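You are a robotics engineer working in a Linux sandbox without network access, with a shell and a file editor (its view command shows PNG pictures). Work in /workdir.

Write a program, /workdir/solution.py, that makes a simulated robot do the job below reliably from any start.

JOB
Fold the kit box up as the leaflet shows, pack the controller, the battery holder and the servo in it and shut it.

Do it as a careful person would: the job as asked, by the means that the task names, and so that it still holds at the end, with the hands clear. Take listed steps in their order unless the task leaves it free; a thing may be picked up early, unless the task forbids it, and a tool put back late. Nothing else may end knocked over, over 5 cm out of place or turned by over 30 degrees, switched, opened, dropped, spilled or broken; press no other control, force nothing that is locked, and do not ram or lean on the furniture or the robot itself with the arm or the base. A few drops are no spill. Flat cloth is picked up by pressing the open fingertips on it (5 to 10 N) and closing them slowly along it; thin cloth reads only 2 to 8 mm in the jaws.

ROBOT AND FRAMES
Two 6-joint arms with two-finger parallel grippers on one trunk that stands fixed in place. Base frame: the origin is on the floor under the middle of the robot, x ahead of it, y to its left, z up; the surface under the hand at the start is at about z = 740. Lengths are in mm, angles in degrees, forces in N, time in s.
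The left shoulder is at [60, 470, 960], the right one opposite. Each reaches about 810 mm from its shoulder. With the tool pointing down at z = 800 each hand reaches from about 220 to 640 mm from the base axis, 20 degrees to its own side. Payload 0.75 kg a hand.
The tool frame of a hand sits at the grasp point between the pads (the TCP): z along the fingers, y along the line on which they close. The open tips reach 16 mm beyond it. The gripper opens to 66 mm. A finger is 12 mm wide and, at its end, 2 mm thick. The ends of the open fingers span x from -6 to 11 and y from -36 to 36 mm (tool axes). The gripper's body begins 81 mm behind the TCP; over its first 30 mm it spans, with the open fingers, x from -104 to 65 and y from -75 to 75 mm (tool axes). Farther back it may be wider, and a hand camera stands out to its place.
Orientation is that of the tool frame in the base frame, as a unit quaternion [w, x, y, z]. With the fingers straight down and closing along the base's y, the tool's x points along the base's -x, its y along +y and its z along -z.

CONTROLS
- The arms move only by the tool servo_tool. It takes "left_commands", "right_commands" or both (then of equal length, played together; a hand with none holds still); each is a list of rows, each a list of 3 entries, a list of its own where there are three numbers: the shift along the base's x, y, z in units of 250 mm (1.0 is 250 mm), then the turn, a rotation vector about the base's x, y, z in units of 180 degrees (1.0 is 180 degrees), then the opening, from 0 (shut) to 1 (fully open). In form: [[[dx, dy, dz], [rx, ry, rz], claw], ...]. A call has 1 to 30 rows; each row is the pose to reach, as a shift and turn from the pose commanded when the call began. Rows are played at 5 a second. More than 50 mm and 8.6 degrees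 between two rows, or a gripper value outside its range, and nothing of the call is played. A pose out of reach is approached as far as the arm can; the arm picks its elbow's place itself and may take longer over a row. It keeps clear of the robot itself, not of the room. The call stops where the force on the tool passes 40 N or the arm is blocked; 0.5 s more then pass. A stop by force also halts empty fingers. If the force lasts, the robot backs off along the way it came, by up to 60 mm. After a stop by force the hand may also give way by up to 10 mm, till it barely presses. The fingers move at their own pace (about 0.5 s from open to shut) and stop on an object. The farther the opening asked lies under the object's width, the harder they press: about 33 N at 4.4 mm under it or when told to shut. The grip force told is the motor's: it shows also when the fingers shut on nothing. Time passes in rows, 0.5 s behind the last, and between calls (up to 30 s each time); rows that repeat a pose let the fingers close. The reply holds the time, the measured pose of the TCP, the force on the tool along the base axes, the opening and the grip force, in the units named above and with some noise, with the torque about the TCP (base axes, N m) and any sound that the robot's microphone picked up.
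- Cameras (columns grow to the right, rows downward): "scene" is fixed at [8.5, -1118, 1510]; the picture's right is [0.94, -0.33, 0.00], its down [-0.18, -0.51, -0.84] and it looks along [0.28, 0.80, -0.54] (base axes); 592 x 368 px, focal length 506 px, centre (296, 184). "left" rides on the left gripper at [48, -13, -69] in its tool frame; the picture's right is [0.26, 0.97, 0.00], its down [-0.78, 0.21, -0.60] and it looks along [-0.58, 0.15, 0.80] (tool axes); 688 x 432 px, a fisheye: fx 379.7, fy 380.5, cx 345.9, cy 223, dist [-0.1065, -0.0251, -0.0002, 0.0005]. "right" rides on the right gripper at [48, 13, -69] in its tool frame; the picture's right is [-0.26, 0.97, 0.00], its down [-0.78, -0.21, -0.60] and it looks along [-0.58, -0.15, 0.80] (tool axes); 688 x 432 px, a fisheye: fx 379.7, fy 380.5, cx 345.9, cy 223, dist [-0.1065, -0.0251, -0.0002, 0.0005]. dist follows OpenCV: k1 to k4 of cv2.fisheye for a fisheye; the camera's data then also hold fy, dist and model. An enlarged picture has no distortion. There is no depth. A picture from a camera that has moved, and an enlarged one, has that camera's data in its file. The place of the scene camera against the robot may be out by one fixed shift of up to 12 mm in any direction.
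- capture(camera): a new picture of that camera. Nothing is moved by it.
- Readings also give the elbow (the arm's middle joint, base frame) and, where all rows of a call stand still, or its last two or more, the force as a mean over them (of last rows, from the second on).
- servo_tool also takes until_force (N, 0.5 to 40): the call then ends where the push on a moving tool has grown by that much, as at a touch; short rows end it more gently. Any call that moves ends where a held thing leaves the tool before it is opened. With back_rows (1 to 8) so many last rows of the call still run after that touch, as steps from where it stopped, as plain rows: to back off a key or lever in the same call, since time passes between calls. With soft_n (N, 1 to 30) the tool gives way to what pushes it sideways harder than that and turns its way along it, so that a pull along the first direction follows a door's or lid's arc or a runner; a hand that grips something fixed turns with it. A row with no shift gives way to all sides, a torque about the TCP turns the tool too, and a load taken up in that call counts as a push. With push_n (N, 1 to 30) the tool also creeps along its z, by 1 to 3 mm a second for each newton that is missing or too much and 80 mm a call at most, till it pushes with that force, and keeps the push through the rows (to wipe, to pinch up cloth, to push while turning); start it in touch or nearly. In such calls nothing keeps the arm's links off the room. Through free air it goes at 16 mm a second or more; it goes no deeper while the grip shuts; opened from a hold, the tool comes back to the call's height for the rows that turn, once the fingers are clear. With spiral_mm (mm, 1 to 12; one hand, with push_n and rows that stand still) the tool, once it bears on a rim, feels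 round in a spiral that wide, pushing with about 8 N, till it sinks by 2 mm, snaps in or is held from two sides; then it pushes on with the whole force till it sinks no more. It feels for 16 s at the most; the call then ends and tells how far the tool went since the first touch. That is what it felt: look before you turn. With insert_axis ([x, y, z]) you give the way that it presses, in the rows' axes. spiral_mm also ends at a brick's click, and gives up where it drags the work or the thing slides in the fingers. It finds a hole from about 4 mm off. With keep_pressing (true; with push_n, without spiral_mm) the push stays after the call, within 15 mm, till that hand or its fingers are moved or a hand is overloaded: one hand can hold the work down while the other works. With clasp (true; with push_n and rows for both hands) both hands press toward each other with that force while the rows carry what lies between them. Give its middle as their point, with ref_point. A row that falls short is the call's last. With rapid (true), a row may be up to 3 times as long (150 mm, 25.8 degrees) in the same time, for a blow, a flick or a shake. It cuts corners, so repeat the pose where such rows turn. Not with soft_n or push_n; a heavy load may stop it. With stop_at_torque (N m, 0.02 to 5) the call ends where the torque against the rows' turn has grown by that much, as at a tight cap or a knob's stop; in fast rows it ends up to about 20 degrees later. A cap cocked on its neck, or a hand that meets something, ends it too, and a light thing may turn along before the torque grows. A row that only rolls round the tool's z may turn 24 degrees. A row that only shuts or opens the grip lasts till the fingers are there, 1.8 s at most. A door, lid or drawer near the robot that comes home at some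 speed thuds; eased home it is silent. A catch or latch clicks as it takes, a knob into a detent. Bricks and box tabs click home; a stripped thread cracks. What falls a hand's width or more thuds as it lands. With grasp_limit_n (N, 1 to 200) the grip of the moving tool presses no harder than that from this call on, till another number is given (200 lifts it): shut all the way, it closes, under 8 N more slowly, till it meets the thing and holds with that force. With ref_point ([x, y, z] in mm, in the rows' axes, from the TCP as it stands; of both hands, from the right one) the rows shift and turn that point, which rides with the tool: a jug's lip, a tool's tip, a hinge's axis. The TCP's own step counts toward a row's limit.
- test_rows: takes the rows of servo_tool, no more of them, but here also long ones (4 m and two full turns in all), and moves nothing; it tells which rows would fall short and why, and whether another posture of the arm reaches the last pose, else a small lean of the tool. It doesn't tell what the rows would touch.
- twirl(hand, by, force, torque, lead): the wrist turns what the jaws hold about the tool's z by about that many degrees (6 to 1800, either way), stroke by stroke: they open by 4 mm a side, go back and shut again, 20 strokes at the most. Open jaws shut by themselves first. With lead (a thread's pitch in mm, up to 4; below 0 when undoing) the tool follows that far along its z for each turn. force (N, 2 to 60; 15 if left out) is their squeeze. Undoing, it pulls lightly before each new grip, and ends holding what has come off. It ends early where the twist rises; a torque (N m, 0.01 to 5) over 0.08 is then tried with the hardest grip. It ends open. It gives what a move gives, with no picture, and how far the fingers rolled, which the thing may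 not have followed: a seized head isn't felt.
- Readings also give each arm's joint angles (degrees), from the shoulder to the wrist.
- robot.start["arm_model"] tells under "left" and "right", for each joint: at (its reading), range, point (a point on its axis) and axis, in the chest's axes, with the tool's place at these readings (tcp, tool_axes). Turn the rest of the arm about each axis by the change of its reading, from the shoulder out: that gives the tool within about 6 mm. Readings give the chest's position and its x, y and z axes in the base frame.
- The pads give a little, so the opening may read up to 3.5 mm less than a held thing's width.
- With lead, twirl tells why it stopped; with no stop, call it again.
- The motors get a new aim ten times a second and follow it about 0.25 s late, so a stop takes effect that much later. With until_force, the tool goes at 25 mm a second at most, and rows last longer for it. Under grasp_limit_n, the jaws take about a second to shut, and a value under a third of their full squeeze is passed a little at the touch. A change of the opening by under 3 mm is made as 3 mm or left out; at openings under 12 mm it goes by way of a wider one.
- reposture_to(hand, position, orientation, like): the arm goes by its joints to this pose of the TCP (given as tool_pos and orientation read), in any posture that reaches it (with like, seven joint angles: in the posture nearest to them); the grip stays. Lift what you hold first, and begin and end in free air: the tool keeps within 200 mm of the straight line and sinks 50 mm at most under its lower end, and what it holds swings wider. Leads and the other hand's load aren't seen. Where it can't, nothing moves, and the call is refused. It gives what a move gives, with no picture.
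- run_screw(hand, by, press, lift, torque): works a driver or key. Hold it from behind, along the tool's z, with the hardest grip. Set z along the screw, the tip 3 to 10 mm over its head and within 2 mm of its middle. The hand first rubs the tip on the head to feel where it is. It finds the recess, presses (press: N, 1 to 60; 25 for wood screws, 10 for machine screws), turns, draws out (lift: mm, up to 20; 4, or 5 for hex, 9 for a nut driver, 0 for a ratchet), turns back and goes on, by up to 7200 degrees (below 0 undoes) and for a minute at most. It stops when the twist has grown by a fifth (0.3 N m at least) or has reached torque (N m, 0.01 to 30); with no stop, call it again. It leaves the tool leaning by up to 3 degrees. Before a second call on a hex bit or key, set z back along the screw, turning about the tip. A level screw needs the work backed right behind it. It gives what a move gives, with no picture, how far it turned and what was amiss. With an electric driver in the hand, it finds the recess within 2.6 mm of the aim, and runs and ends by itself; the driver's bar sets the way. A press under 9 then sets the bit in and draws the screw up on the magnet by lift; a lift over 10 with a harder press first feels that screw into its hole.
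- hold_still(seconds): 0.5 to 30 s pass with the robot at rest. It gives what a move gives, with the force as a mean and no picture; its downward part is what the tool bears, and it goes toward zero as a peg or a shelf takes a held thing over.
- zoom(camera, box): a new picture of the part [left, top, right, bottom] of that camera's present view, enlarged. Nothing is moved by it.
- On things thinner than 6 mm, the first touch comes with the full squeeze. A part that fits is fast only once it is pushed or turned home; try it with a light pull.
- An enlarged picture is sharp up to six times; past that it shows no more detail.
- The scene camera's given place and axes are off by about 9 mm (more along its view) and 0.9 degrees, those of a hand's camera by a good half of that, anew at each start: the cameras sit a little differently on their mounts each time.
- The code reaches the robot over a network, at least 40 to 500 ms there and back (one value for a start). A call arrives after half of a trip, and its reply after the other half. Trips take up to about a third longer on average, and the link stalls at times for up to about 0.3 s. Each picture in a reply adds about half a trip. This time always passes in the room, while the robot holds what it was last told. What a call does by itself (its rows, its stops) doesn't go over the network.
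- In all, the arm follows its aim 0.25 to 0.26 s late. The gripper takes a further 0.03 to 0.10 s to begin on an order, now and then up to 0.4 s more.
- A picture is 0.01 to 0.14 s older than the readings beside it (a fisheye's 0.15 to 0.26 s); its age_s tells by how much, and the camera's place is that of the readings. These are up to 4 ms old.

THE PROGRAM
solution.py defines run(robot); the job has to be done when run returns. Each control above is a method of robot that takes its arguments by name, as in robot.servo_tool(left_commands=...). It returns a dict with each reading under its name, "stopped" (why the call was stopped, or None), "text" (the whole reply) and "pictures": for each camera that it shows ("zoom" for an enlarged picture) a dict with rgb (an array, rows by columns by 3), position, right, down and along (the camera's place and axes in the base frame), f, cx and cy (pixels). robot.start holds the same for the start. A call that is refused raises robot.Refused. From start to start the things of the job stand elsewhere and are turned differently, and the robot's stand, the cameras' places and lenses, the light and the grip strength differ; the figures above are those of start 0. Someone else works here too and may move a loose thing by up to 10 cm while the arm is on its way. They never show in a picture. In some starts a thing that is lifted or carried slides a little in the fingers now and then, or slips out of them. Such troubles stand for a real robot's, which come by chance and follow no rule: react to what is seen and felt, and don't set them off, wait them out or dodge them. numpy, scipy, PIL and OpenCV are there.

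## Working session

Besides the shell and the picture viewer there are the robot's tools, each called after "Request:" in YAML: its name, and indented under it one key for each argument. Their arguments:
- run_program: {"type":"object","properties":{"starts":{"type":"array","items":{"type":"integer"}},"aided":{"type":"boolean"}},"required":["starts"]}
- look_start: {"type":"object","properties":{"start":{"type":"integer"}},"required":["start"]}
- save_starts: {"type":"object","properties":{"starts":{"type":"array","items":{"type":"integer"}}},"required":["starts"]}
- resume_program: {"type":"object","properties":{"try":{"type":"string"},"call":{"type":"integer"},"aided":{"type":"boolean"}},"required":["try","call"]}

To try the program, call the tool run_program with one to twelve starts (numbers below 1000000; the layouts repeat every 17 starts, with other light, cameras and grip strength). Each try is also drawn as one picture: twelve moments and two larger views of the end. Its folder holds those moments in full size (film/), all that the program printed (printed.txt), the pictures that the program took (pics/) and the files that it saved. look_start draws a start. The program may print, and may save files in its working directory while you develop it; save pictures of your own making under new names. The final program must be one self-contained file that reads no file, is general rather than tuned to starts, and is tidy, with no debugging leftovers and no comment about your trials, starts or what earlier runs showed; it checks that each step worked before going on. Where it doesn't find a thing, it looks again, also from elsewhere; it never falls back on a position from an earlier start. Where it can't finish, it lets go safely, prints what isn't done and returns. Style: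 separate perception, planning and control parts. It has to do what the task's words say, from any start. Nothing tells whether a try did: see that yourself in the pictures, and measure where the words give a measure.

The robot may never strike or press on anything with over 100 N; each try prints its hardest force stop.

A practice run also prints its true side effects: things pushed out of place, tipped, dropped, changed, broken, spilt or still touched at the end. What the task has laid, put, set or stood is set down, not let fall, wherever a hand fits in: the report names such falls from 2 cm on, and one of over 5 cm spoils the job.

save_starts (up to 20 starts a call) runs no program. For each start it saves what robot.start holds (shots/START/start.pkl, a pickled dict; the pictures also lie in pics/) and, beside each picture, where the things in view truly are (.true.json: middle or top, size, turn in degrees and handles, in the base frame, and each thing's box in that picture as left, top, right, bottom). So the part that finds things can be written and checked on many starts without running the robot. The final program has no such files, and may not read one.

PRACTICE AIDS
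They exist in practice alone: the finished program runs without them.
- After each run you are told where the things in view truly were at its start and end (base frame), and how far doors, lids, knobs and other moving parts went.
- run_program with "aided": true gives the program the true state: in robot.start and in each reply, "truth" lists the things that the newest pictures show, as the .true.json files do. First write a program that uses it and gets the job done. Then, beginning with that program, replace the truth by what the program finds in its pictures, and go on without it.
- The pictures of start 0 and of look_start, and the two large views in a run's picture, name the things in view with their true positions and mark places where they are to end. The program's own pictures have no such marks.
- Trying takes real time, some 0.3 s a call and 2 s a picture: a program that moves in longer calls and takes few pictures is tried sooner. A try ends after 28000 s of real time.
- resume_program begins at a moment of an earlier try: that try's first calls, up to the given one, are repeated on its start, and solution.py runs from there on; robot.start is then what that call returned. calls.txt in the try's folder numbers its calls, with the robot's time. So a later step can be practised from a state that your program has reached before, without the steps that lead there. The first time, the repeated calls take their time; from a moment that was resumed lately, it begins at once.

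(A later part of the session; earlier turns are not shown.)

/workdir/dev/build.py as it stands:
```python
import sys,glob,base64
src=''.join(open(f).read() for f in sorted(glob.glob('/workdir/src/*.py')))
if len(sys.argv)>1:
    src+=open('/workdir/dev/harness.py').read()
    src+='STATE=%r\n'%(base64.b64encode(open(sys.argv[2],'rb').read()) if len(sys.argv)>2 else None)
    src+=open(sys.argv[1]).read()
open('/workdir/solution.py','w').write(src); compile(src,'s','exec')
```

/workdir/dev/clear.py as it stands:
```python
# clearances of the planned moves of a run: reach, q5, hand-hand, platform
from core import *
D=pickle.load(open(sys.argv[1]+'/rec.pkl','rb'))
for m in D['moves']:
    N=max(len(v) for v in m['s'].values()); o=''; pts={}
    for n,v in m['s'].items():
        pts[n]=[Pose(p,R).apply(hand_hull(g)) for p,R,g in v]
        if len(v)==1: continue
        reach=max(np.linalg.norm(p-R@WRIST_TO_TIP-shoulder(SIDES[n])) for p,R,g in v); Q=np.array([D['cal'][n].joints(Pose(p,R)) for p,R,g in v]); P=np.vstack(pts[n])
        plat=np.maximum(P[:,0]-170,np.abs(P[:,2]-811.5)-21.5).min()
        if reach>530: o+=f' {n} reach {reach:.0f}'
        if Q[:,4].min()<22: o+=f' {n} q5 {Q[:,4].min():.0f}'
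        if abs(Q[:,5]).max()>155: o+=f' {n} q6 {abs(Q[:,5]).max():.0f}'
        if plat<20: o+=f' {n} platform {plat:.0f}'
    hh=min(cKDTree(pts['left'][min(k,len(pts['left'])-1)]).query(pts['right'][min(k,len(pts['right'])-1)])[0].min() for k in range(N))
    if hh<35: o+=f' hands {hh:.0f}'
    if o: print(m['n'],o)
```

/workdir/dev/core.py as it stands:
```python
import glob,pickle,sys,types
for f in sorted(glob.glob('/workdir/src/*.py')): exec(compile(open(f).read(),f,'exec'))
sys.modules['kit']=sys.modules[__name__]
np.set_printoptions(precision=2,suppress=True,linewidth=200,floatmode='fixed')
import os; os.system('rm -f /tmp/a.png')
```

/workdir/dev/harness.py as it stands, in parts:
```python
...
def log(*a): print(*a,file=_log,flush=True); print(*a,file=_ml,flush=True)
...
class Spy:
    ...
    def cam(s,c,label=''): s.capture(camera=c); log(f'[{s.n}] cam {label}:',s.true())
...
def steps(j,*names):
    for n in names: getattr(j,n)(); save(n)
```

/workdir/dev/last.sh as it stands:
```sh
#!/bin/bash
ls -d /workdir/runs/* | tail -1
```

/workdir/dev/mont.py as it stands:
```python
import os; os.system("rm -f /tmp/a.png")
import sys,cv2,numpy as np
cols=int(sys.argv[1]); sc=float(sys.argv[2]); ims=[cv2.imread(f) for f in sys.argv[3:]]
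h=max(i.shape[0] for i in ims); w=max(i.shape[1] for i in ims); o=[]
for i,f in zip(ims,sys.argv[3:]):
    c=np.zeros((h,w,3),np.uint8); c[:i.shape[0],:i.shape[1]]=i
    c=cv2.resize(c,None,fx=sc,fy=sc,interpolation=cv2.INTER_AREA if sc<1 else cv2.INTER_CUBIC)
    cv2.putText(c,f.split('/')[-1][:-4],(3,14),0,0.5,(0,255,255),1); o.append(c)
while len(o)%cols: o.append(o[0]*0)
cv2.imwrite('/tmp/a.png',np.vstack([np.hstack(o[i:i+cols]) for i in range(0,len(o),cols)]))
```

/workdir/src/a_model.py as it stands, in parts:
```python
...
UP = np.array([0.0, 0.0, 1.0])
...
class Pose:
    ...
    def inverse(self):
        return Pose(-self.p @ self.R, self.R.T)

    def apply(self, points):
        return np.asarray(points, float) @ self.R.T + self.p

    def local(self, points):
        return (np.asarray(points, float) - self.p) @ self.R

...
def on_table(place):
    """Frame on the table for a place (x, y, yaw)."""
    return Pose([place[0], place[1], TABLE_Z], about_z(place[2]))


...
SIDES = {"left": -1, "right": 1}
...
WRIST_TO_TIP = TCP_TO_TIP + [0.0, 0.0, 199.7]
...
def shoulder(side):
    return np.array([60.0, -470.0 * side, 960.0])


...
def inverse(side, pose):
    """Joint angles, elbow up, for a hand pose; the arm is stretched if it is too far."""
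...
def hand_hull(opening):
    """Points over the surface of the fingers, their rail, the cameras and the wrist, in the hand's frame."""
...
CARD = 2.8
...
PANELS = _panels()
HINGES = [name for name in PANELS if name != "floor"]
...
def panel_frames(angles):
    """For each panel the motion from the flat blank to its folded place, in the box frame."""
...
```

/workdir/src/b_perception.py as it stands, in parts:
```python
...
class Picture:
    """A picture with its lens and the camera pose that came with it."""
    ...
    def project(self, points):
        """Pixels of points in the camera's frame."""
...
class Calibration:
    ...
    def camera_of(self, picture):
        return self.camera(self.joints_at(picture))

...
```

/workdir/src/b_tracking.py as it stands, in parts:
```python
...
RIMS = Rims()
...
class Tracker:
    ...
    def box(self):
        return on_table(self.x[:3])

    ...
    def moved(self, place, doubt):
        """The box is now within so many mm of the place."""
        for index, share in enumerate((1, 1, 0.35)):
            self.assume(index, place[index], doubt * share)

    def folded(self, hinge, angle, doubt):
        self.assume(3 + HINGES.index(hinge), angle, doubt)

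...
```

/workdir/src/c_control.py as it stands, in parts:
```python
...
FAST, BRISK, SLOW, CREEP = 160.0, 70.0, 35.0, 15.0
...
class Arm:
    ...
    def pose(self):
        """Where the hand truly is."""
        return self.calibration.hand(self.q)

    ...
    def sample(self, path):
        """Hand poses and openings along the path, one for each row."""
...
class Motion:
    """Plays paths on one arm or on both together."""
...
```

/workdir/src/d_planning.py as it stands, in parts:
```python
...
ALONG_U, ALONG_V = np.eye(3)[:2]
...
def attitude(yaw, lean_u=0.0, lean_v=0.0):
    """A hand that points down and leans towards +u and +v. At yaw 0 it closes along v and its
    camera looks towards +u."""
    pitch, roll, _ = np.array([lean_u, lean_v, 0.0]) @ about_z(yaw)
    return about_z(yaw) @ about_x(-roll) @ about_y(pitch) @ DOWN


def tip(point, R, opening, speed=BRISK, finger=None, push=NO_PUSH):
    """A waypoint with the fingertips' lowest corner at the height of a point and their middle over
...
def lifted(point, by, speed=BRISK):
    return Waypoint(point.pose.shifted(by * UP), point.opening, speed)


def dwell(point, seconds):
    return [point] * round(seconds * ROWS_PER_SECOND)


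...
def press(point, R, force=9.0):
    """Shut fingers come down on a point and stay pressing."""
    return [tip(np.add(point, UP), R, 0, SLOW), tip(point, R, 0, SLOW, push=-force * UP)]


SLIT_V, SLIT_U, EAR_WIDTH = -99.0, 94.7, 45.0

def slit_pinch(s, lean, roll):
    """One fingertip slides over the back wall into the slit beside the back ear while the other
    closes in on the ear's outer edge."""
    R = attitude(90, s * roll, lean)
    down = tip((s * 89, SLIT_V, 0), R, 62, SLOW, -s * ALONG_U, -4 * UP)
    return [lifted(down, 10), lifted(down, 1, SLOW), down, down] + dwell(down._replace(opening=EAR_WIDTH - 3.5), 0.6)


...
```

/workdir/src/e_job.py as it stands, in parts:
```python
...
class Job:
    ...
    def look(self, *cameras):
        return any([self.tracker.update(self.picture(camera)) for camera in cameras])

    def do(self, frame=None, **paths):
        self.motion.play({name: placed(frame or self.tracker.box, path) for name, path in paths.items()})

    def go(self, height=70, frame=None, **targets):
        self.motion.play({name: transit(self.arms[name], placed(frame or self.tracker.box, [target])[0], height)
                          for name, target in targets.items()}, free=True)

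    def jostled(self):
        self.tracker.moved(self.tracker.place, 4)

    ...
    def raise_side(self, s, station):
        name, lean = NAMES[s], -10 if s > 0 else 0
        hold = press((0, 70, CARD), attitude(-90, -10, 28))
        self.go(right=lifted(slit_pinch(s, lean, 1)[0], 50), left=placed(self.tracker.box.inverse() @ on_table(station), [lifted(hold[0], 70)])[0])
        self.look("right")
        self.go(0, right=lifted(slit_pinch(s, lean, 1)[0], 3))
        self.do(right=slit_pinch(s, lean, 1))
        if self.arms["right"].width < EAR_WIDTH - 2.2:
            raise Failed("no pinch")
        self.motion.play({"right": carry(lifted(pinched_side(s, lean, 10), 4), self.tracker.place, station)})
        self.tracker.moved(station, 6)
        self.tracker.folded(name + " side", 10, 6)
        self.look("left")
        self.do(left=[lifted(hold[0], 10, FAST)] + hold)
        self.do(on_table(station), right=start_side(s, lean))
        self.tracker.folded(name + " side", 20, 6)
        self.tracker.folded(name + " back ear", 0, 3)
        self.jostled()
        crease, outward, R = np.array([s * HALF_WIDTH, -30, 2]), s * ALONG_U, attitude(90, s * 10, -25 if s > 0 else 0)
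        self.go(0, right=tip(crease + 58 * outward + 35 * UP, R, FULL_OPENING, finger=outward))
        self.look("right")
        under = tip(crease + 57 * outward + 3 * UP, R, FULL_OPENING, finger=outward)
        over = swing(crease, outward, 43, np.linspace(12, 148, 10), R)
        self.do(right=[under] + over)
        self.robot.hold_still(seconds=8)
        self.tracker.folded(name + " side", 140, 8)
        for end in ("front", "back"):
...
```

Request:
run_program:
  starts: [14]
  aided: true

```text
start 14: the program ran to its end; ended at 48 s after 25 calls; force stops 1, the hardest at 40 N; side effects: none; picture: runs/023_start14/film.png
truly, at the start (base frame, mm): kit box middle [388.0, -5.0, 741.0], turned 162.0 degrees; controller middle [630.0, 164.0, 750.0], turned 20.0 degrees; kit box inside top [388.0, -7.0, 743.0], turned 162.0 degrees; battery holder middle [434.0, 233.0, 750.0], turned -120.0 degrees; servo middle [321.0, 323.0, 750.0], turned 115.0 degrees; kit box back wall middle [354.0, -112.0, 741.0], turned to -0.0 degrees (shut 90.0, open 0.0); kit box right side middle [277.0, 31.0, 741.0], turned to 0.0 degrees (shut 90.0, open 0.0); kit box right back ear middle [243.0, -76.0, 741.0], turned to 0.0 degrees (shut 90.0, open 0.0); kit box front wall middle [422.0, 102.0, 741.0], turned to -0.0 degrees (shut 90.0, open 0.0); kit box left side middle [500.0, -41.0, 741.0], turned to 0.0 degrees (shut 90.0, open 0.0); kit box left back ear middle [466.0, -147.0, 741.0], turned to 0.0 degrees (shut 90.0, open 0.0); kit box right front ear middle [311.0, 138.0, 741.0], turned to -0.0 degrees (shut 90.0, open 0.0); kit box wall top middle [431.0, 130.0, 741.0], turned to -0.0 degrees (shut 90.0, open 0.0); kit box lid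 middle [321.0, -214.0, 741.0], turned to 0.0 degrees (shut 90.0, open 0.0); kit box inner wall middle [440.0, 157.0, 741.0], turned to -0.0 degrees (shut 90.0, open 0.0); kit box left front ear middle [534.0, 67.0, 741.0], turned to -0.0 degrees (shut 90.0, open 0.0)
truly, at the end (base frame, mm): kit box middle [388.0, -4.0, 741.0], turned 162.0 degrees; controller middle [630.0, 164.0, 750.0], turned 20.0 degrees; kit box inside top [387.0, -6.0, 743.0], turned 162.0 degrees; battery holder middle [434.0, 233.0, 750.0], turned -120.0 degrees; kit box back wall middle [354.0, -111.0, 742.0], turned to 0.0 degrees (shut 90.0, open 0.0); kit box right side middle [276.0, 32.0, 742.0], turned to 0.1 degrees (shut 90.0, open 0.0); kit box right back ear middle [242.0, -75.0, 742.0], turned to 0.1 degrees (shut 90.0, open 0.0); kit box left back ear middle [465.0, -146.0, 742.0], turned to 0.1 degrees (shut 90.0, open 0.0); kit box left side middle [500.0, -40.0, 742.0], turned to 0.1 degrees (shut 90.0, open 0.0); kit box front wall middle [422.0, 103.0, 742.0], turned to 0.1 degrees (shut 90.0, open 0.0); kit box right front ear middle [311.0, 139.0, 742.0], turned to -0.0 degrees (shut 90.0, open 0.0); kit box lid middle [321.0, -213.0, 742.0], turned to -0.0 degrees (shut 90.0, open 0.0); kit box wall top middle [431.0, 130.0, 742.0], turned to 0.0 degrees (shut 90.0, open 0.0); kit box left lid wing middle [422.0, -249.0, 742.0], turned to 0.2 degrees (shut 90.0, open 0.0); kit box right lid wing middle [218.0, -183.0, 742.0], turned to 0.0 degrees (shut 90.0, open 0.0); kit box left front ear middle [534.0, 67.0, 742.0], turned to 0.0 degrees (shut 90.0, open 0.0)
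truly, parts that move: kit box back wall turns from 90 (shut) to 0 (open) degrees: -0 at the start, -0 to 0.1 on the way, 0 at the end; kit box right side turns from 90 (shut) to 0 (open) degrees: 0 at the start, 0 to 0.1 on the way, 0.1 at the end; kit box right back ear turns from 90 (shut) to 0 (open) degrees: 0 at the start, 0 to 0.1 on the way, 0.1 at the end; kit box front wall turns from 90 (shut) to 0 (open) degrees: -0 at the start, -0 to 0.1 on the way, 0.1 at the end; kit box left side turns from 90 (shut) to 0 (open) degrees: 0 at the start, 0 to 0.1 on the way, 0.1 at the end; kit box left back ear turns from 90 (shut) to 0 (open) degrees: 0 at the start, 0 to 0.1 on the way, 0.1 at the end; kit box right front ear turns from 90 (shut) to 0 (open) degrees: -0 at the start, -0 to -0 on the way, -0 at the end; kit box wall top turns from 90 (shut) to 0 (open) degrees: -0 at the start, -0 to -0 on the way, 0 at the end
```

```bash
cd /workdir; d=$(sh dev/last.sh); cat $d/moves.txt; cd dev; python3 clear.py ../$d 2>&1 || python3 clear.py $d
```

```text
  1 t3 l~ [-130  114  147] e [ 0.2 -1.4 -3. ] F [ 3 -1  6] w66.0 0N
  1 t3 r~ [ -34 -179  155] e [-0.   0.2  5.1] F [ 5 17 -1] w66.0 0N
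[2] look l ok 252 0.85 [374.1 -11.3 -17.7] T388,-5,-18 
[3] look r ok 212 0.81 [384.9  -2.2 -16.6] T388,-5,-18 
  4 t6 l~ [-29 226 125] e [1.4 3.  0.4] F [-14   2   1] w66.0 0N
  4 t6 r~ [  98 -134  121] e [-0.2  1.1 -1.2] F [-13 -15  -1] w66.0 0N
[5] look l ok 329 0.87 [385.2  -1.7 -17.1] T388,-5,-18 
[6] look r ok 183 0.80 [384.8  -1.9 -17.2] T388,-5,-18 
  7 t9 l~ [-83 179 111] e [-2.3  2.6  0.3] F [14 -4 -4] w66.0 0N
  7 t9 r~ [   7 -112  110] e [-1.3 -1.7 -1. ] F [10 19 -2] w66.0 0N
[8] look l ok 281 0.84 [384.6  -1.9 -17.2] T388,-5,-18 
[9] look r ok 214 0.86 [384.7  -1.4 -17.2] T388,-5,-18 
STATE survey call 9 t 9.0
  10 t12 r~ [ 116 -101   59] e [-4.1 -1.6 -0.8] F [-5 -5  4] w62.0 0N
  10 t12 l~ [ -3 -42  77] e [-1.9 -1.7  0.9] F [-14  12   3] w0.0 25N
[11] look r ok 128 0.91 [384.7  -1.4 -17.2] T388,-5,-18 
  12 t14 r~ [119 -98  15] e [-1.1  1.3  1.3] F [0 0 5] w62.0 0N
  13 t17 r  [119 -97   3] e [-1.3  2.   2.8] F [ 5  8 16] w43.4 8N
  14 t19 r  [ 161 -168    8] e [ 0.4 -0.2 -1.7] F [13 13 -7] w41.0 0N
[15] look l FAIL 59 0.21 [ 372. -110.    0.] T389,-4,-18 fs=10?/0
  16 t22 l  [-1 69  5] e [-0.9 -1.  -0.7] F [-9 14 16] w0.0 25N
  17 t25 r  [102 -98  30] e [-0.2  0.7 -2.2] F [ 10   7 -11] w48.1 0N
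  18 t28 r~ [121 -29  47] e [3.8 0.5 1.3] F [-17  -8   3] w66.0 0N
[19] look r ok 142 0.79 [386.2  -1.5 -17.5] T389,-4,-18 fs=2/0 fbe=-0/0
  20 t33 r  [ 49 -39  37] e [26.1 -8.6  3.7] F [22  2  3] w66.0 0N
[22] look r FAIL 29 0.33 [386.2  -1.5 -17.5] T389,-4,-18 fs=140?/0 ffe=-10?/0 fbe=-10?/0
  23 t45 r  [ 72 -31  72] e [-0.5 -1.3 -3.7] F [-4 -3 -9] w66.0 0N
[24] look r FAIL 69 0.61 [386.2  -1.5 -17.5] T388,-5,-18 fs=84?/0 ffe=-5?/0 fbe=-5?/0
STATE far_side call 24 t 44.8
  !! 25 stopped in row 4 (left hand): the force on the tool passed its limit at 40 N (the readings are from after the  ['right hand out of reach, approached as far as the arm can: row 3 (row 3: the arm would meet the other arm; short by 14.0 mm and 2.0 degrees)']
  25 t48 r~ [ 36 -61  78] e [0. 0. 0.] F [ -7 -12   0] w62.0 0N
  25 t48 l~ [-32 -42  22] e [0. 0. 0.] F [-13  12   4] w0.0 0N
self.arms[name], placed(frame or self.tracker.box, [target])[0], height)
    ~~~~~~~~~~~~~~~~^^^^^^^^^^^^^^^^^^^^^^^^^^^^^^^^^^^^^^^^^^^^^^^^^^^^^^^^^^^^^^^^^^^^^^^^^^^^^^^^^^^^^^^^
                      for name, target in targets.items()}, free=True)
                      ^^^^^^^^^^^^^^^^^^^^^^^^^^^^^^^^^^^^^^^^^^^^^^^^
  File "solution.py", line 1120, in _p
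    try: return _play(s,paths,free,**o)
                ~~~~~^^^^^^^^^^^^^^^^^^
  File "solution.py", line 840, in play
    done += self.carry_on(reply["stopped"], samples, count) if reply["stopped"] else size
            ~~~~~~~~~~~~~^^^^^^^^^^^^^^^^^^^^^^^^^^^^^^^^^^
  File "solution.py", line 855, in carry_on
    raise Stopped(reason)
kit.Stopped: stopped in row 4 (left hand): the force on the tool passed its limit at 40 N (the readings are from after the stop) (hand on the other arm); the commanded pose is now the measured one

Traceback (most recent call last):
  File "/workdir/dev/clear.py", line 3, in <module>
    D=pickle.load(open(sys.argv[1]+'/rec.pkl','rb'))
                  ~~~~^^^^^^^^^^^^^^^^^^^^^^^^^^^^^
FileNotFoundError: [Errno 2] No such file or directory: '..//workdir/runs/023_start14/rec.pkl'
1  right reach 537
14  hands 23
16  left q5 22
17  right q5 11
18  right reach 531 hands 8
20  right reach 533 hands 2
23  hands 0
25  right platform 17 hands 1
```

```bash
cd /workdir && d=$(sh dev/last.sh); ls $d/film; python3 dev/mont.py 2 1 $d/c011_right.jpg $d/c015_left.jpg
```

```text
00_0s.png
01_6s.png
02_6s.png
03_12s.png
04_19s.png
05_25s.png
06_25s.png
07_33s.png
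08_42s.png
09_48s.png
10_48s.png
11_48s.png
```

View /tmp/a.png

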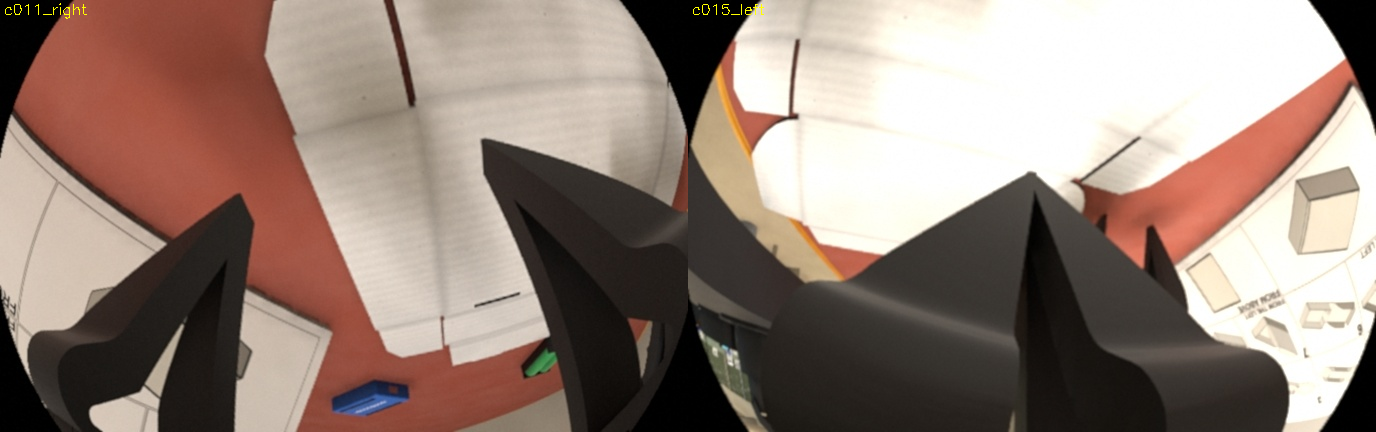

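```bash
cd /workdir && cat > dev/exp.py <<'E'
def exp(j,r):
    s=1; a=j.arms['right']
    j.go(right=lifted(slit_pinch(s,0,1)[0],20))
    for lean,roll,N in ((0,1,4),(0,0,4),(0,2,4),(-10,1,4),(-10,0,4),(-10,2,4),(0,1,1),(0,1,8)):
        R=attitude(90,s*roll,lean); down=tip((s*89,SLIT_V,0),R,62,SLOW,-s*ALONG_U,-N*UP)
        j.go(0,right=lifted(down,25)); j.jostled(); j.look('right')
        j.do(right=[lifted(down,10),lifted(down,1,SLOW),down,down]); z0=(a.pose.p-a.goal.p)@j.tracker.box.R
        j.do(right=dwell(down._replace(opening=41),.6)); z1=(a.pose.p-a.goal.p)@j.tracker.box.R; w=a.width; f=r.lastr['right_finger_force']; r.cam('right')
        j.do(right=[lifted(down._replace(opening=41),6,SLOW)]); log('RES',lean,roll,N,z0,z1,w,f,'lifted',a.width)
        j.do(right=[lifted(down._replace(opening=41),2,SLOW)]+dwell(lifted(down._replace(opening=48),2),.4)+[lifted(down._replace(opening=48),15)])
E
python3 dev/build.py dev/exp.py runs/023_start14/state_survey.pkl
```

```text
(no output)
```

Request:
resume_program:
  try: "023_start14"
  call: 9
  aided: true

```text
start 14: the program ran to its end; ended at 74 s after 57 calls; force stops 0; side effects: none; picture: runs/024_start14/film.png
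truly, at the start (base frame, mm): kit box middle [388.0, -5.0, 741.0], turned 162.0 degrees; controller middle [630.0, 164.0, 750.0], turned 20.0 degrees; kit box inside top [388.0, -7.0, 743.0], turned 162.0 degrees; battery holder middle [434.0, 233.0, 750.0], turned -120.0 degrees; servo middle [321.0, 323.0, 750.0], turned 115.0 degrees; kit box back wall middle [354.0, -112.0, 741.0], turned to -0.0 degrees (shut 90.0, open 0.0); kit box right side middle [277.0, 31.0, 741.0], turned to 0.0 degrees (shut 90.0, open 0.0); kit box right back ear middle [243.0, -76.0, 741.0], turned to 0.0 degrees (shut 90.0, open 0.0); kit box front wall middle [422.0, 102.0, 741.0], turned to -0.0 degrees (shut 90.0, open 0.0); kit box left side middle [500.0, -41.0, 741.0], turned to 0.0 degrees (shut 90.0, open 0.0); kit box left back ear middle [466.0, -147.0, 741.0], turned to 0.0 degrees (shut 90.0, open 0.0); kit box right front ear middle [311.0, 138.0, 741.0], turned to -0.0 degrees (shut 90.0, open 0.0); kit box wall top middle [431.0, 130.0, 741.0], turned to -0.0 degrees (shut 90.0, open 0.0); kit box lid middle [321.0, -214.0, 741.0], turned to 0.0 degrees (shut 90.0, open 0.0); kit box inner wall middle [440.0, 157.0, 741.0], turned to -0.0 degrees (shut 90.0, open 0.0); kit box left front ear middle [534.0, 67.0, 741.0], turned to -0.0 degrees (shut 90.0, open 0.0)
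truly, at the end (base frame, mm): kit box middle [392.0, -17.0, 741.0], turned 162.0 degrees; controller middle [630.0, 164.0, 750.0], turned 20.0 degrees; kit box inside top [391.0, -18.0, 743.0], turned 162.0 degrees; battery holder middle [434.0, 233.0, 750.0], turned -120.0 degrees; servo middle [321.0, 323.0, 750.0], turned 115.0 degrees; kit box left back ear middle [468.0, -159.0, 742.0], turned to 0.0 degrees (shut 90.0, open 0.0); kit box left side middle [503.0, -53.0, 742.0], turned to 0.0 degrees (shut 90.0, open 0.0); kit box back wall middle [357.0, -123.0, 742.0], turned to 0.0 degrees (shut 90.0, open 0.0); kit box left lid wing middle [424.0, -261.0, 742.0], turned to 0.4 degrees (shut 90.0, open 0.0); kit box right front ear middle [315.0, 127.0, 742.0], turned to 0.3 degrees (shut 90.0, open 0.0); kit box inner wall middle [444.0, 145.0, 742.0], turned to 0.0 degrees (shut 90.0, open 0.0); kit box wall top middle [435.0, 118.0, 742.0], turned to 0.0 degrees (shut 90.0, open 0.0); kit box lid middle [324.0, -225.0, 742.0], turned to -0.0 degrees (shut 90.0, open 0.0); kit box front wall middle [426.0, 90.0, 742.0], turned to 0.1 degrees (shut 90.0, open 0.0); kit box left front ear middle [538.0, 54.0, 742.0], turned to 0.3 degrees (shut 90.0, open 0.0); leaflet middle [700.0, -183.0, 873.0], turned -81.0 degrees
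truly, parts that move: kit box back wall turns from 90 (shut) to 0 (open) degrees: -0 at the start, -0.7 to 0.1 on the way, 0 at the end; kit box right side turns from 90 (shut) to 0 (open) degrees: 0 at the start, 0 to 0 on the way, 0 at the end; kit box right back ear turns from 90 (shut) to 0 (open) degrees: 0 at the start, 0 to 0 on the way, 0 at the end; kit box front wall turns from 90 (shut) to 0 (open) degrees: -0 at the start, -0 to 0.1 on the way, 0.1 at the end; kit box left side turns from 90 (shut) to 0 (open) degrees: 0 at the start, -0.7 to 0.4 on the way, 0 at the end; kit box left back ear turns from 90 (shut) to 0 (open) degrees: 0 at the start, 0 to 1.1 on the way, 0 at the end; kit box right front ear turns from 90 (shut) to 0 (open) degrees: -0 at the start, -0 to 0.3 on the way, 0.3 at the end; kit box wall top turns from 90 (shut) to 0 (open) degrees: -0 at the start, -0 to -0 on the way, 0 at the end
```

```bash
cd /workdir; d=$(sh dev/last.sh); cat $d/log.txt; python3 dev/mont.py 4 0.55 $(grep cam $d/log.txt | sed 's/\[\([0-9]*\)\].*/\1/' | xargs printf "$d/c%03d_right.jpg\n")
```

```text
[12] look r ok 111 0.87 [384.9  -1.6 -17.2] T388,-5,-18 
[15] cam : box [388, -5, 742] -18 tilt 0 
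RES 0 1 4 [1.3 0.3 3.1] [-2.4  0.7  1.3] 44.5 18.4 lifted 44.5
[19] look r ok 104 0.86 [385.5  -1.9 -17.4] T389,-5,-18 
[22] cam : box [390, -5, 742] -18 tilt 0 
RES 0 0 4 [0.4 1.  3. ] [-2.   1.6  2.9] 43.2 5.2 lifted 41.4
[26] look r ok 118 0.90 [385.7  -1.8 -17.4] T389,-5,-18 
[29] cam : box [389, -5, 742] -18 tilt 0 
RES 0 2 4 [-0.2  1.1  2.5] [-2.7  1.6  2.2] 44.5 18.4 lifted 44.5
[33] look r ok 115 0.95 [387.1  -3.1 -17.4] T390,-7,-18 
[36] cam : box [390, -7, 742] -18 tilt 0 
RES -10 1 4 [-0.8  0.9  3.4] [-2.7  1.2  1.7] 44.5 17.7 lifted 44.5
[40] look r ok 113 0.95 [387.9  -4.7 -17.4] T391,-9,-18 
[43] cam : box [392, -9, 742] -18 tilt 0 
RES -10 0 4 [0.7 0.6 3.3] [-2.1  1.3  1. ] 44.5 18.5 lifted 44.5
[47] look r ok 112 0.95 [386.9  -7.4 -17.2] T390,-12,-18 
[50] cam : box [391, -13, 742] -17 tilt 0 
RES -10 2 4 [0.3 1.  3.5] [-1.2  1.1  2.5] 44.4 18.8 lifted 44.4
[54] look r ok 118 0.89 [386.9  -9.1 -17.2] T391,-14,-18 
[57] cam : box [391, -14, 741] -18 tilt 0 
RES 0 1 1 [1.2 1.1 3.3] [-0.6  1.8  3.4] 42.2 5.1 lifted 40.8
[61] look r ok 105 0.85 [387.   -9.3 -17.2] T391,-14,-18 
[64] cam : box [391, -14, 742] -18 tilt 0 
RES 0 1 8 [2.  0.1 3. ] [-2.7  0.5  1.3] 44.5 18.4 lifted 44.5
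```

View /tmp/a.png

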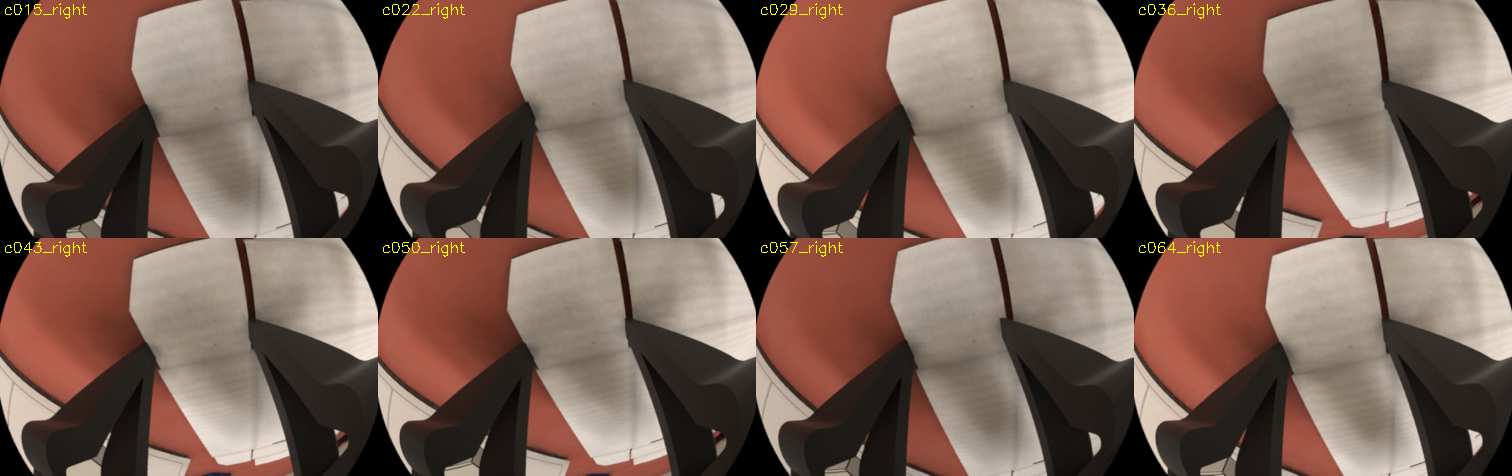

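```bash
cd /workdir
cat > dev/dry.py <<'E'
# offline dry run: python3 dry.py "code using j"
from core import *
import core,inspect
S=pickle.load(open('/workdir/shots/14/start.pkl','rb'))
class R:
    start=S
    def __getattr__(s,n): return lambda *a,**k: S
T=[0]
def box_points(j):
    fr=panel_frames(j.tracker.angles); names=list(PANELS)
    return j.tracker.box.apply(np.vstack([fr[n].apply(RIMS.points[RIMS.panel==k]) for k,n in enumerate(names)])),np.concatenate([[n]*(RIMS.panel==k).sum() for k,n in enumerate(names)])
def play(s,paths,free=False,**o):
    sm={n:a.sample(paths[n]) if n in paths else [(a.goal,a.opening,a.push)] for n,a in s.arms.items()}; N=max(map(len,sm.values())); o=''; pts={}; T[0]+=N/5+.8+.4*free
    bp,bn=box_points(j); tree=cKDTree(bp)
    for n,v in sm.items():
        a=s.arms[n]; pts[n]=[p.apply(hand_hull(g)) for p,g,_ in v]
        if n not in paths: continue
        reach=max(np.linalg.norm(p.apply(-WRIST_TO_TIP)-shoulder(SIDES[n])) for p,g,_ in v); Q=np.array([inverse(a.side,p) for p,g,_ in v]); P=np.vstack(pts[n])
        plat=np.maximum(P[:,0]-170,np.abs(P[:,2]-811.5)-21.5).min(); body=np.vstack([p[56:] for p in pts[n]]); d,i=tree.query(body)
        o+=f' | {n[0]} {reach:.0f}'
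        if Q[:,4].min()<25: o+=f' q5={Q[:,4].min():.0f}'
        if Q[:,4].max()>115: o+=f' q5={Q[:,4].max():.0f}'
        if abs(Q[:,5]).max()>150: o+=f' q6={abs(Q[:,5]).max():.0f}'
        if plat<20: o+=f' PLAT {plat:.0f}'
        if body[:,2].min()<770: o+=f' TABLE {body[:,2].min()-740:.0f}'
        if d.min()<20: o+=f' BOX {bn[i[d.argmin()]]} {d.min():.0f}'
        a.goal,a.opening,a.push=v[-1]; a.q=Q[-1]; a.width=44.5 if 40<a.opening<42 else a.opening
    hh=min(cKDTree(pts['left'][min(k,len(pts['left'])-1)]).query(pts['right'][min(k,len(pts['right'])-1)])[0].min() for k in range(N))
    if hh<45: o+=f' HANDS {hh:.0f}'
    f=[f for f in inspect.stack()[1:] if f.function not in('go','do')][0]
    print(f'{T[0]:.0f}s {f.function}:{f.lineno}{o}')
core.Motion.play=play; core.Job.look=lambda *a,**k:True
j=Job(R()); r=j.robot
def at(place,**ang):
    j.tracker.moved(place,1)
    for h in HINGES:
        k=''.join(w[0] for w in h.split()) if ' ' in h else h
        if k in ang: j.tracker.folded(h,ang[k],1)
TRAY=dict(fs=90,ns=90,ffe=90,nfe=90,fbe=80,nbe=80,front=90,top=90,inner=90)
def log(*a): pass
exec(sys.argv[1])
E
python3 - <<'E'
s=open('/workdir/src/d_planning.py').read()
s=s.replace('''-4 * UP)
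    return [lifted(down, 10), lifted(down, 1, SLOW), down, down] + dwell(down._replace(opening=EAR_WIDTH - 3.5), 0.6)''','''-7 * UP)
    return [lifted(down, 10), lifted(down, 2, SLOW), down] + [
        down._replace(opening=opening) for opening in (62, 58.5, 55, 51.5, 48, 48, 44.5, 44.5, 41, 41, 41)]''').replace('EAR_WIDTH - 3.5','EAR_WIDTH - 4').replace('attitude(90,','attitude(PY[s],').replace('SLIT_V, SLIT_U, EAR','PY={1:90,-1:90}\nSLIT_V, SLIT_U, EAR')
open('/workdir/src/d_planning.py','w').write(s)
s=open('/workdir/src/e_job.py').read()
s=s.replace('EAR_WIDTH - 2.2','EAR_WIDTH - 1.1').replace('attitude(90, s * 10','attitude(PY[s], s * 10').replace('NAMES[s], -10 if s > 0 else 0','NAMES[s], 0').replace('press((0, 70, CARD), attitude(-90, -10, 28))','press((0, 75, CARD), attitude(-90, -10, 28))')
open('/workdir/src/e_job.py','w').write(s)
E
cd dev; python3 dry.py "at((388,-5,-18)); j.far_side(); j.near_side(); j.back_ears(); j.front_ears()"; echo;  python3 dry.py "PY.update({1:-90,-1:-90}); at((388,-5,-18)); j.far_side(); j.near_side()"
```

```text
4s raise_side:48 | l 494 | r 563
5s raise_side:50 | r 535
9s raise_side:51 | r 534
11s raise_side:54 | r 526 HANDS 31
13s raise_side:58 | l 493 q5=24
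16s raise_side:59 | r 459 q5=24 HANDS 17
19s raise_side:64 | r 530 HANDS 17
23s raise_side:68 | r 522 HANDS 40
25s raise_side:76 | r 485
27s raise_side:48 | l 494 | r 460 HANDS 18
29s raise_side:50 | r 325 PLAT 8
33s raise_side:51 | r 324 PLAT 5
35s raise_side:54 | r 414 PLAT 12
37s raise_side:58 | l 446 q5=19 HANDS 25
40s raise_side:59 | r 503 HANDS 14
42s raise_side:64 | r 497 HANDS 4
46s raise_side:68 | r 482 PLAT 9 HANDS 2
48s raise_side:76 | r 478 HANDS 5
50s fold_ear:90 | r 425 HANDS 29
55s fold_ear:91 | r 443 HANDS 6
58s fold_ear:90 | r 541 HANDS 7
63s fold_ear:91 | r 539 HANDS 31
65s front_ears:102 | l 447 q5=23 | r 523 q5=22 BOX near back ear 19 HANDS 20
67s front_ears:103 | r 409 q5=22 BOX near back ear 13 HANDS 37
69s fold_ear:90 | l 430
74s fold_ear:91 | l 509 HANDS 4
76s fold_ear:90 | l 527 HANDS 5
81s fold_ear:91 | l 526 HANDS 29

4s raise_side:48 | l 494 | r 562
5s raise_side:50 | r 531
9s raise_side:51 | r 530
11s raise_side:54 | r 522 q6=157 HANDS 40
13s raise_side:58 | l 493 q5=24
16s raise_side:59 | r 456 q5=23 q6=173
22s raise_side:64 | r 535 HANDS 17
25s raise_side:68 | r 519 HANDS 43
27s raise_side:76 | r 483 HANDS 44
30s raise_side:48 | l 494 | r 457
31s raise_side:50 | r 321 PLAT 8
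35s raise_side:51 | r 320 PLAT 5
37s raise_side:54 | r 410 PLAT 12
39s raise_side:58 | l 446 q5=19
42s raise_side:59 | r 500
45s raise_side:64 | r 493 q6=165 HANDS 24
48s raise_side:68 | r 478 q6=167 PLAT 9 HANDS 6
50s raise_side:76 | r 474 q6=159 HANDS 7
```

```bash
cd /workdir && cat dev/plat.py; cat > dev/exp.py <<'E'
def exp(j,r):
    a=j.arms['right']; T=on_table((0,0,0))
    j.go(0,T,right=tip((290,-330,40),attitude(90),66))
    for dx in(-30,-40,-50,-60,-80,-110):
        q=r.r.test_rows(right_commands=[[[dx/250,0,-30/250],[0,0,0],1]]); log(dx,q['text'][:300])
    for p,R in (((300,-330,30),attitude(175,0,0)),((300,-330,15),attitude(175,35,0)),((230,-330,80),attitude(175,0,0))):
        j.go(0,T,right=tip(p,R,66)); r.cam('right')
E
python3 dev/build.py dev/exp.py runs/023_start14/state_survey.pkl
```

```text
from vis0 import *
def ray(s,u,v):
    pic=pickle.load(open(f'/workdir/shots/{s}/start.pkl','rb'))['pictures']['scene']; p,R=campose(pic); return p,R@[(u-pic['cx'])/pic['f'],(v-pic['cy'])/pic['f'],1]
for s,u,v in((1,160,367),(1,455,120),(7,250,367),(7,510,175),(4,186,360),(9,174,367),(9,180,120),(11,240,300),(11,222,75),(3,330,367)):
    p,d=ray(s,u,v); print(s,[ (p+d*(z-p[2])/d[2])[:2].round() for z in(800,830,860)])
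o=[]
for s in(9,11,14,5):
    pic=pickle.load(open(f'/workdir/shots/{s}/start.pkl','rb'))['pictures']['scene']; p,R=campose(pic); im=(255*(pic['rgb'][...,::-1]/255.)**.55).astype(np.uint8)
    for z,c in((833,(0,255,0)),(790,(255,0,0))):
        for q in project(pic,(np.array([[170,y,z] for y in range(-600,601,25)])-p)@R): cv2.circle(im,tuple(q.round().astype(int)),1,c,-1)
    o.append(im)
cv2.imwrite('/tmp/a.png',np.vstack([np.hstack(o[:2]),np.hstack(o[2:])]))
```

Request:
resume_program:
  try: "023_start14"
  call: 9

```text
start 14: the program ran to its end; ended at 20 s after 13 calls; force stops 0; side effects: none; picture: runs/025_start14/film.png
truly, at the start (base frame, mm): kit box middle [388.0, -5.0, 741.0], turned 162.0 degrees; controller middle [630.0, 164.0, 750.0], turned 20.0 degrees; kit box inside top [388.0, -7.0, 743.0], turned 162.0 degrees; battery holder middle [434.0, 233.0, 750.0], turned -120.0 degrees; servo middle [321.0, 323.0, 750.0], turned 115.0 degrees; kit box back wall middle [354.0, -112.0, 741.0], turned to -0.0 degrees (shut 90.0, open 0.0); kit box right side middle [277.0, 31.0, 741.0], turned to 0.0 degrees (shut 90.0, open 0.0); kit box right back ear middle [243.0, -76.0, 741.0], turned to 0.0 degrees (shut 90.0, open 0.0); kit box front wall middle [422.0, 102.0, 741.0], turned to -0.0 degrees (shut 90.0, open 0.0); kit box left side middle [500.0, -41.0, 741.0], turned to 0.0 degrees (shut 90.0, open 0.0); kit box left back ear middle [466.0, -147.0, 741.0], turned to 0.0 degrees (shut 90.0, open 0.0); kit box right front ear middle [311.0, 138.0, 741.0], turned to -0.0 degrees (shut 90.0, open 0.0); kit box wall top middle [431.0, 130.0, 741.0], turned to -0.0 degrees (shut 90.0, open 0.0); kit box lid middle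 [321.0, -214.0, 741.0], turned to 0.0 degrees (shut 90.0, open 0.0); kit box inner wall middle [440.0, 157.0, 741.0], turned to -0.0 degrees (shut 90.0, open 0.0); kit box left front ear middle [534.0, 67.0, 741.0], turned to -0.0 degrees (shut 90.0, open 0.0)
truly, at the end (base frame, mm): kit box middle [388.0, -5.0, 741.0], turned 162.0 degrees; controller middle [630.0, 164.0, 750.0], turned 20.0 degrees; kit box inside top [388.0, -7.0, 743.0], turned 162.0 degrees; battery holder middle [434.0, 233.0, 750.0], turned -120.0 degrees; servo middle [321.0, 323.0, 750.0], turned 115.0 degrees; kit box lid flap middle [290.0, -311.0, 741.0], turned to 0.0 degrees (shut 90.0, open 0.0); kit box right front ear middle [311.0, 138.0, 741.0], turned to -0.0 degrees (shut 90.0, open 0.0); kit box inner wall middle [440.0, 157.0, 741.0], turned to -0.0 degrees (shut 90.0, open 0.0); kit box wall top middle [431.0, 130.0, 741.0], turned to -0.0 degrees (shut 90.0, open 0.0); kit box front wall middle [422.0, 102.0, 741.0], turned to -0.0 degrees (shut 90.0, open 0.0); kit box right lid wing middle [219.0, -184.0, 741.0], turned to 0.0 degrees (shut 90.0, open 0.0); kit box lid middle [321.0, -214.0, 741.0], turned to 0.0 degrees (shut 90.0, open 0.0); kit box right side middle [277.0, 31.0, 741.0], turned to 0.0 degrees (shut 90.0, open 0.0); kit box left lid wing middle [422.0, -249.0, 741.0], turned to 0.0 degrees (shut 90.0, open 0.0); kit box left front ear middle [534.0, 67.0, 741.0], turned to -0.0 degrees (shut 90.0, open 0.0); kit box back wall middle [354.0, -112.0, 741.0], turned to -0.0 degrees (shut 90.0, open 0.0)
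truly, parts that move: kit box back wall turns from 90 (shut) to 0 (open) degrees: -0 at the start, -0 to -0 on the way, -0 at the end; kit box right side turns from 90 (shut) to 0 (open) degrees: 0 at the start, 0 to 0 on the way, 0 at the end; kit box right back ear turns from 90 (shut) to 0 (open) degrees: 0 at the start, 0 to 0 on the way, 0 at the end; kit box front wall turns from 90 (shut) to 0 (open) degrees: -0 at the start, -0 to -0 on the way, -0 at the end; kit box left side turns from 90 (shut) to 0 (open) degrees: 0 at the start, 0 to 0 on the way, 0 at the end; kit box left back ear turns from 90 (shut) to 0 (open) degrees: 0 at the start, 0 to 0 on the way, 0 at the end; kit box right front ear turns from 90 (shut) to 0 (open) degrees: -0 at the start, -0 to -0 on the way, -0 at the end; kit box wall top turns from 90 (shut) to 0 (open) degrees: -0 at the start, -0 to -0 on the way, -0 at the end
```

```bash
cd /workdir && d=$(sh dev/last.sh); cat $d/log.txt; cd dev; cat > plat2.py <<'E'
from core import *
D=pickle.load(open(sys.argv[1]+'/rec.pkl','rb')); o=[]
for n,c,p,t in D['pics']:
    pic=Picture(c,p); cam=D['cal'][c].camera_of(pic); im=p['rgb'][...,::-1].copy(); im=(255*(im/255)**.5).astype(np.uint8)
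    for x,z,col in((170,790,(0,255,0)),(170,833,(255,255,0))):
        for y in range(-700,100,10): cv2.circle(im,tuple(pic.project(cam.local([x,y,z])).round().astype(int).tolist()),1,col,-1)
    o.append(cv2.resize(im,None,fx=.8,fy=.8))
cv2.imwrite('/tmp/a.png',np.hstack(o))
E
python3 plat2.py $d
```

```text
-30 every row is in reach
-40 every row is in reach
-50 every row is in reach
-60 right hand would fall short: row 1 (row 1: the arm would meet the robot's body; short by 7.0 mm and 0.0 degrees; no clear posture reaches the last pose from here; it does with the tool turned by [-10.0, 11.0, 0.0] degrees about the base axes)
-80 right hand would fall short: row 1 (row 1: the arm would meet the robot's body; short by 28.0 mm and 0.0 degrees; no clear posture reaches the last pose from here)
-110 right hand would fall short: row 1 (row 1: the arm would meet the robot's body; short by 57.0 mm and 0.0 degrees; no clear posture reaches the last pose from here)
[12] cam : 
[14] cam : 
[16] cam : 
```

View /tmp/a.png

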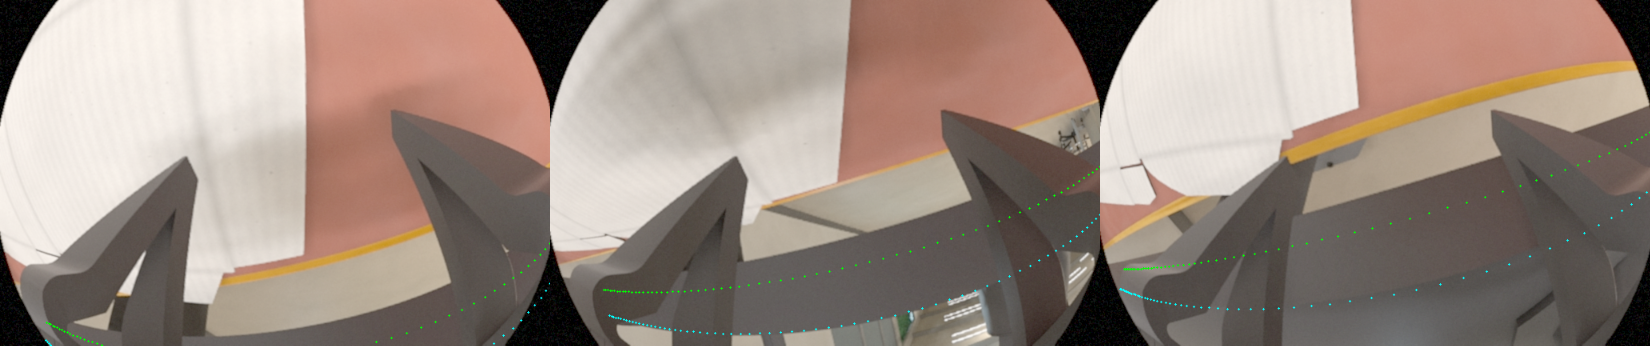

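```bash
cd /workdir/dev && cat > /tmp/p.py <<'E'
from core import *
D=pickle.load(open('../runs/025_start14/rec.pkl','rb')); P=[(Picture(c,p),) for n,c,p,t in D['pics']]; C=[D['cal']['right'].camera_of(p[0]) for p in P]
for obs in ([(0,(375,406)),(1,(375,296)),(2,(375,234))],[(1,(437,389)),(2,(375,362))]):
    f=lambda x: np.concatenate([P[k][0].project(C[k].local([x[0],x[2+i],x[1]]))-q for i,(k,q) in enumerate(obs)])
    r=least_squares(f,[170,800]+[-300]*len(obs)); print(r.x,r.fun)
E
PYTHONPATH=. python3 /tmp/p.py
```

```text
Traceback (most recent call last):
  File "/tmp/p.py", line 1, in <module>
    from core import *
  File "/workdir/dev/core.py", line 2, in <module>
    for f in sorted(glob.glob('/workdir/src/*.py')): exec(compile(open(f).read(),f,'exec'))
                                                     ~~~~^^^^^^^^^^^^^^^^^^^^^^^^^^^^^^^^^^
  File "/workdir/src/a_model.py", line 10, in <module>
    import cv2
ModuleNotFoundError: No module named 'cv2'
```

```bash
cd /workdir/dev && cp /tmp/p.py t.py && python3 t.py
```

```text
[ 174.45  768.50 -294.14 -301.24 -317.46] [ 0.44  2.67 -0.44 -1.71 -0.24 -0.85]
[ 169.61  831.15 -323.76 -312.90] [ 0.00  0.00 -0.00 -0.00]
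```

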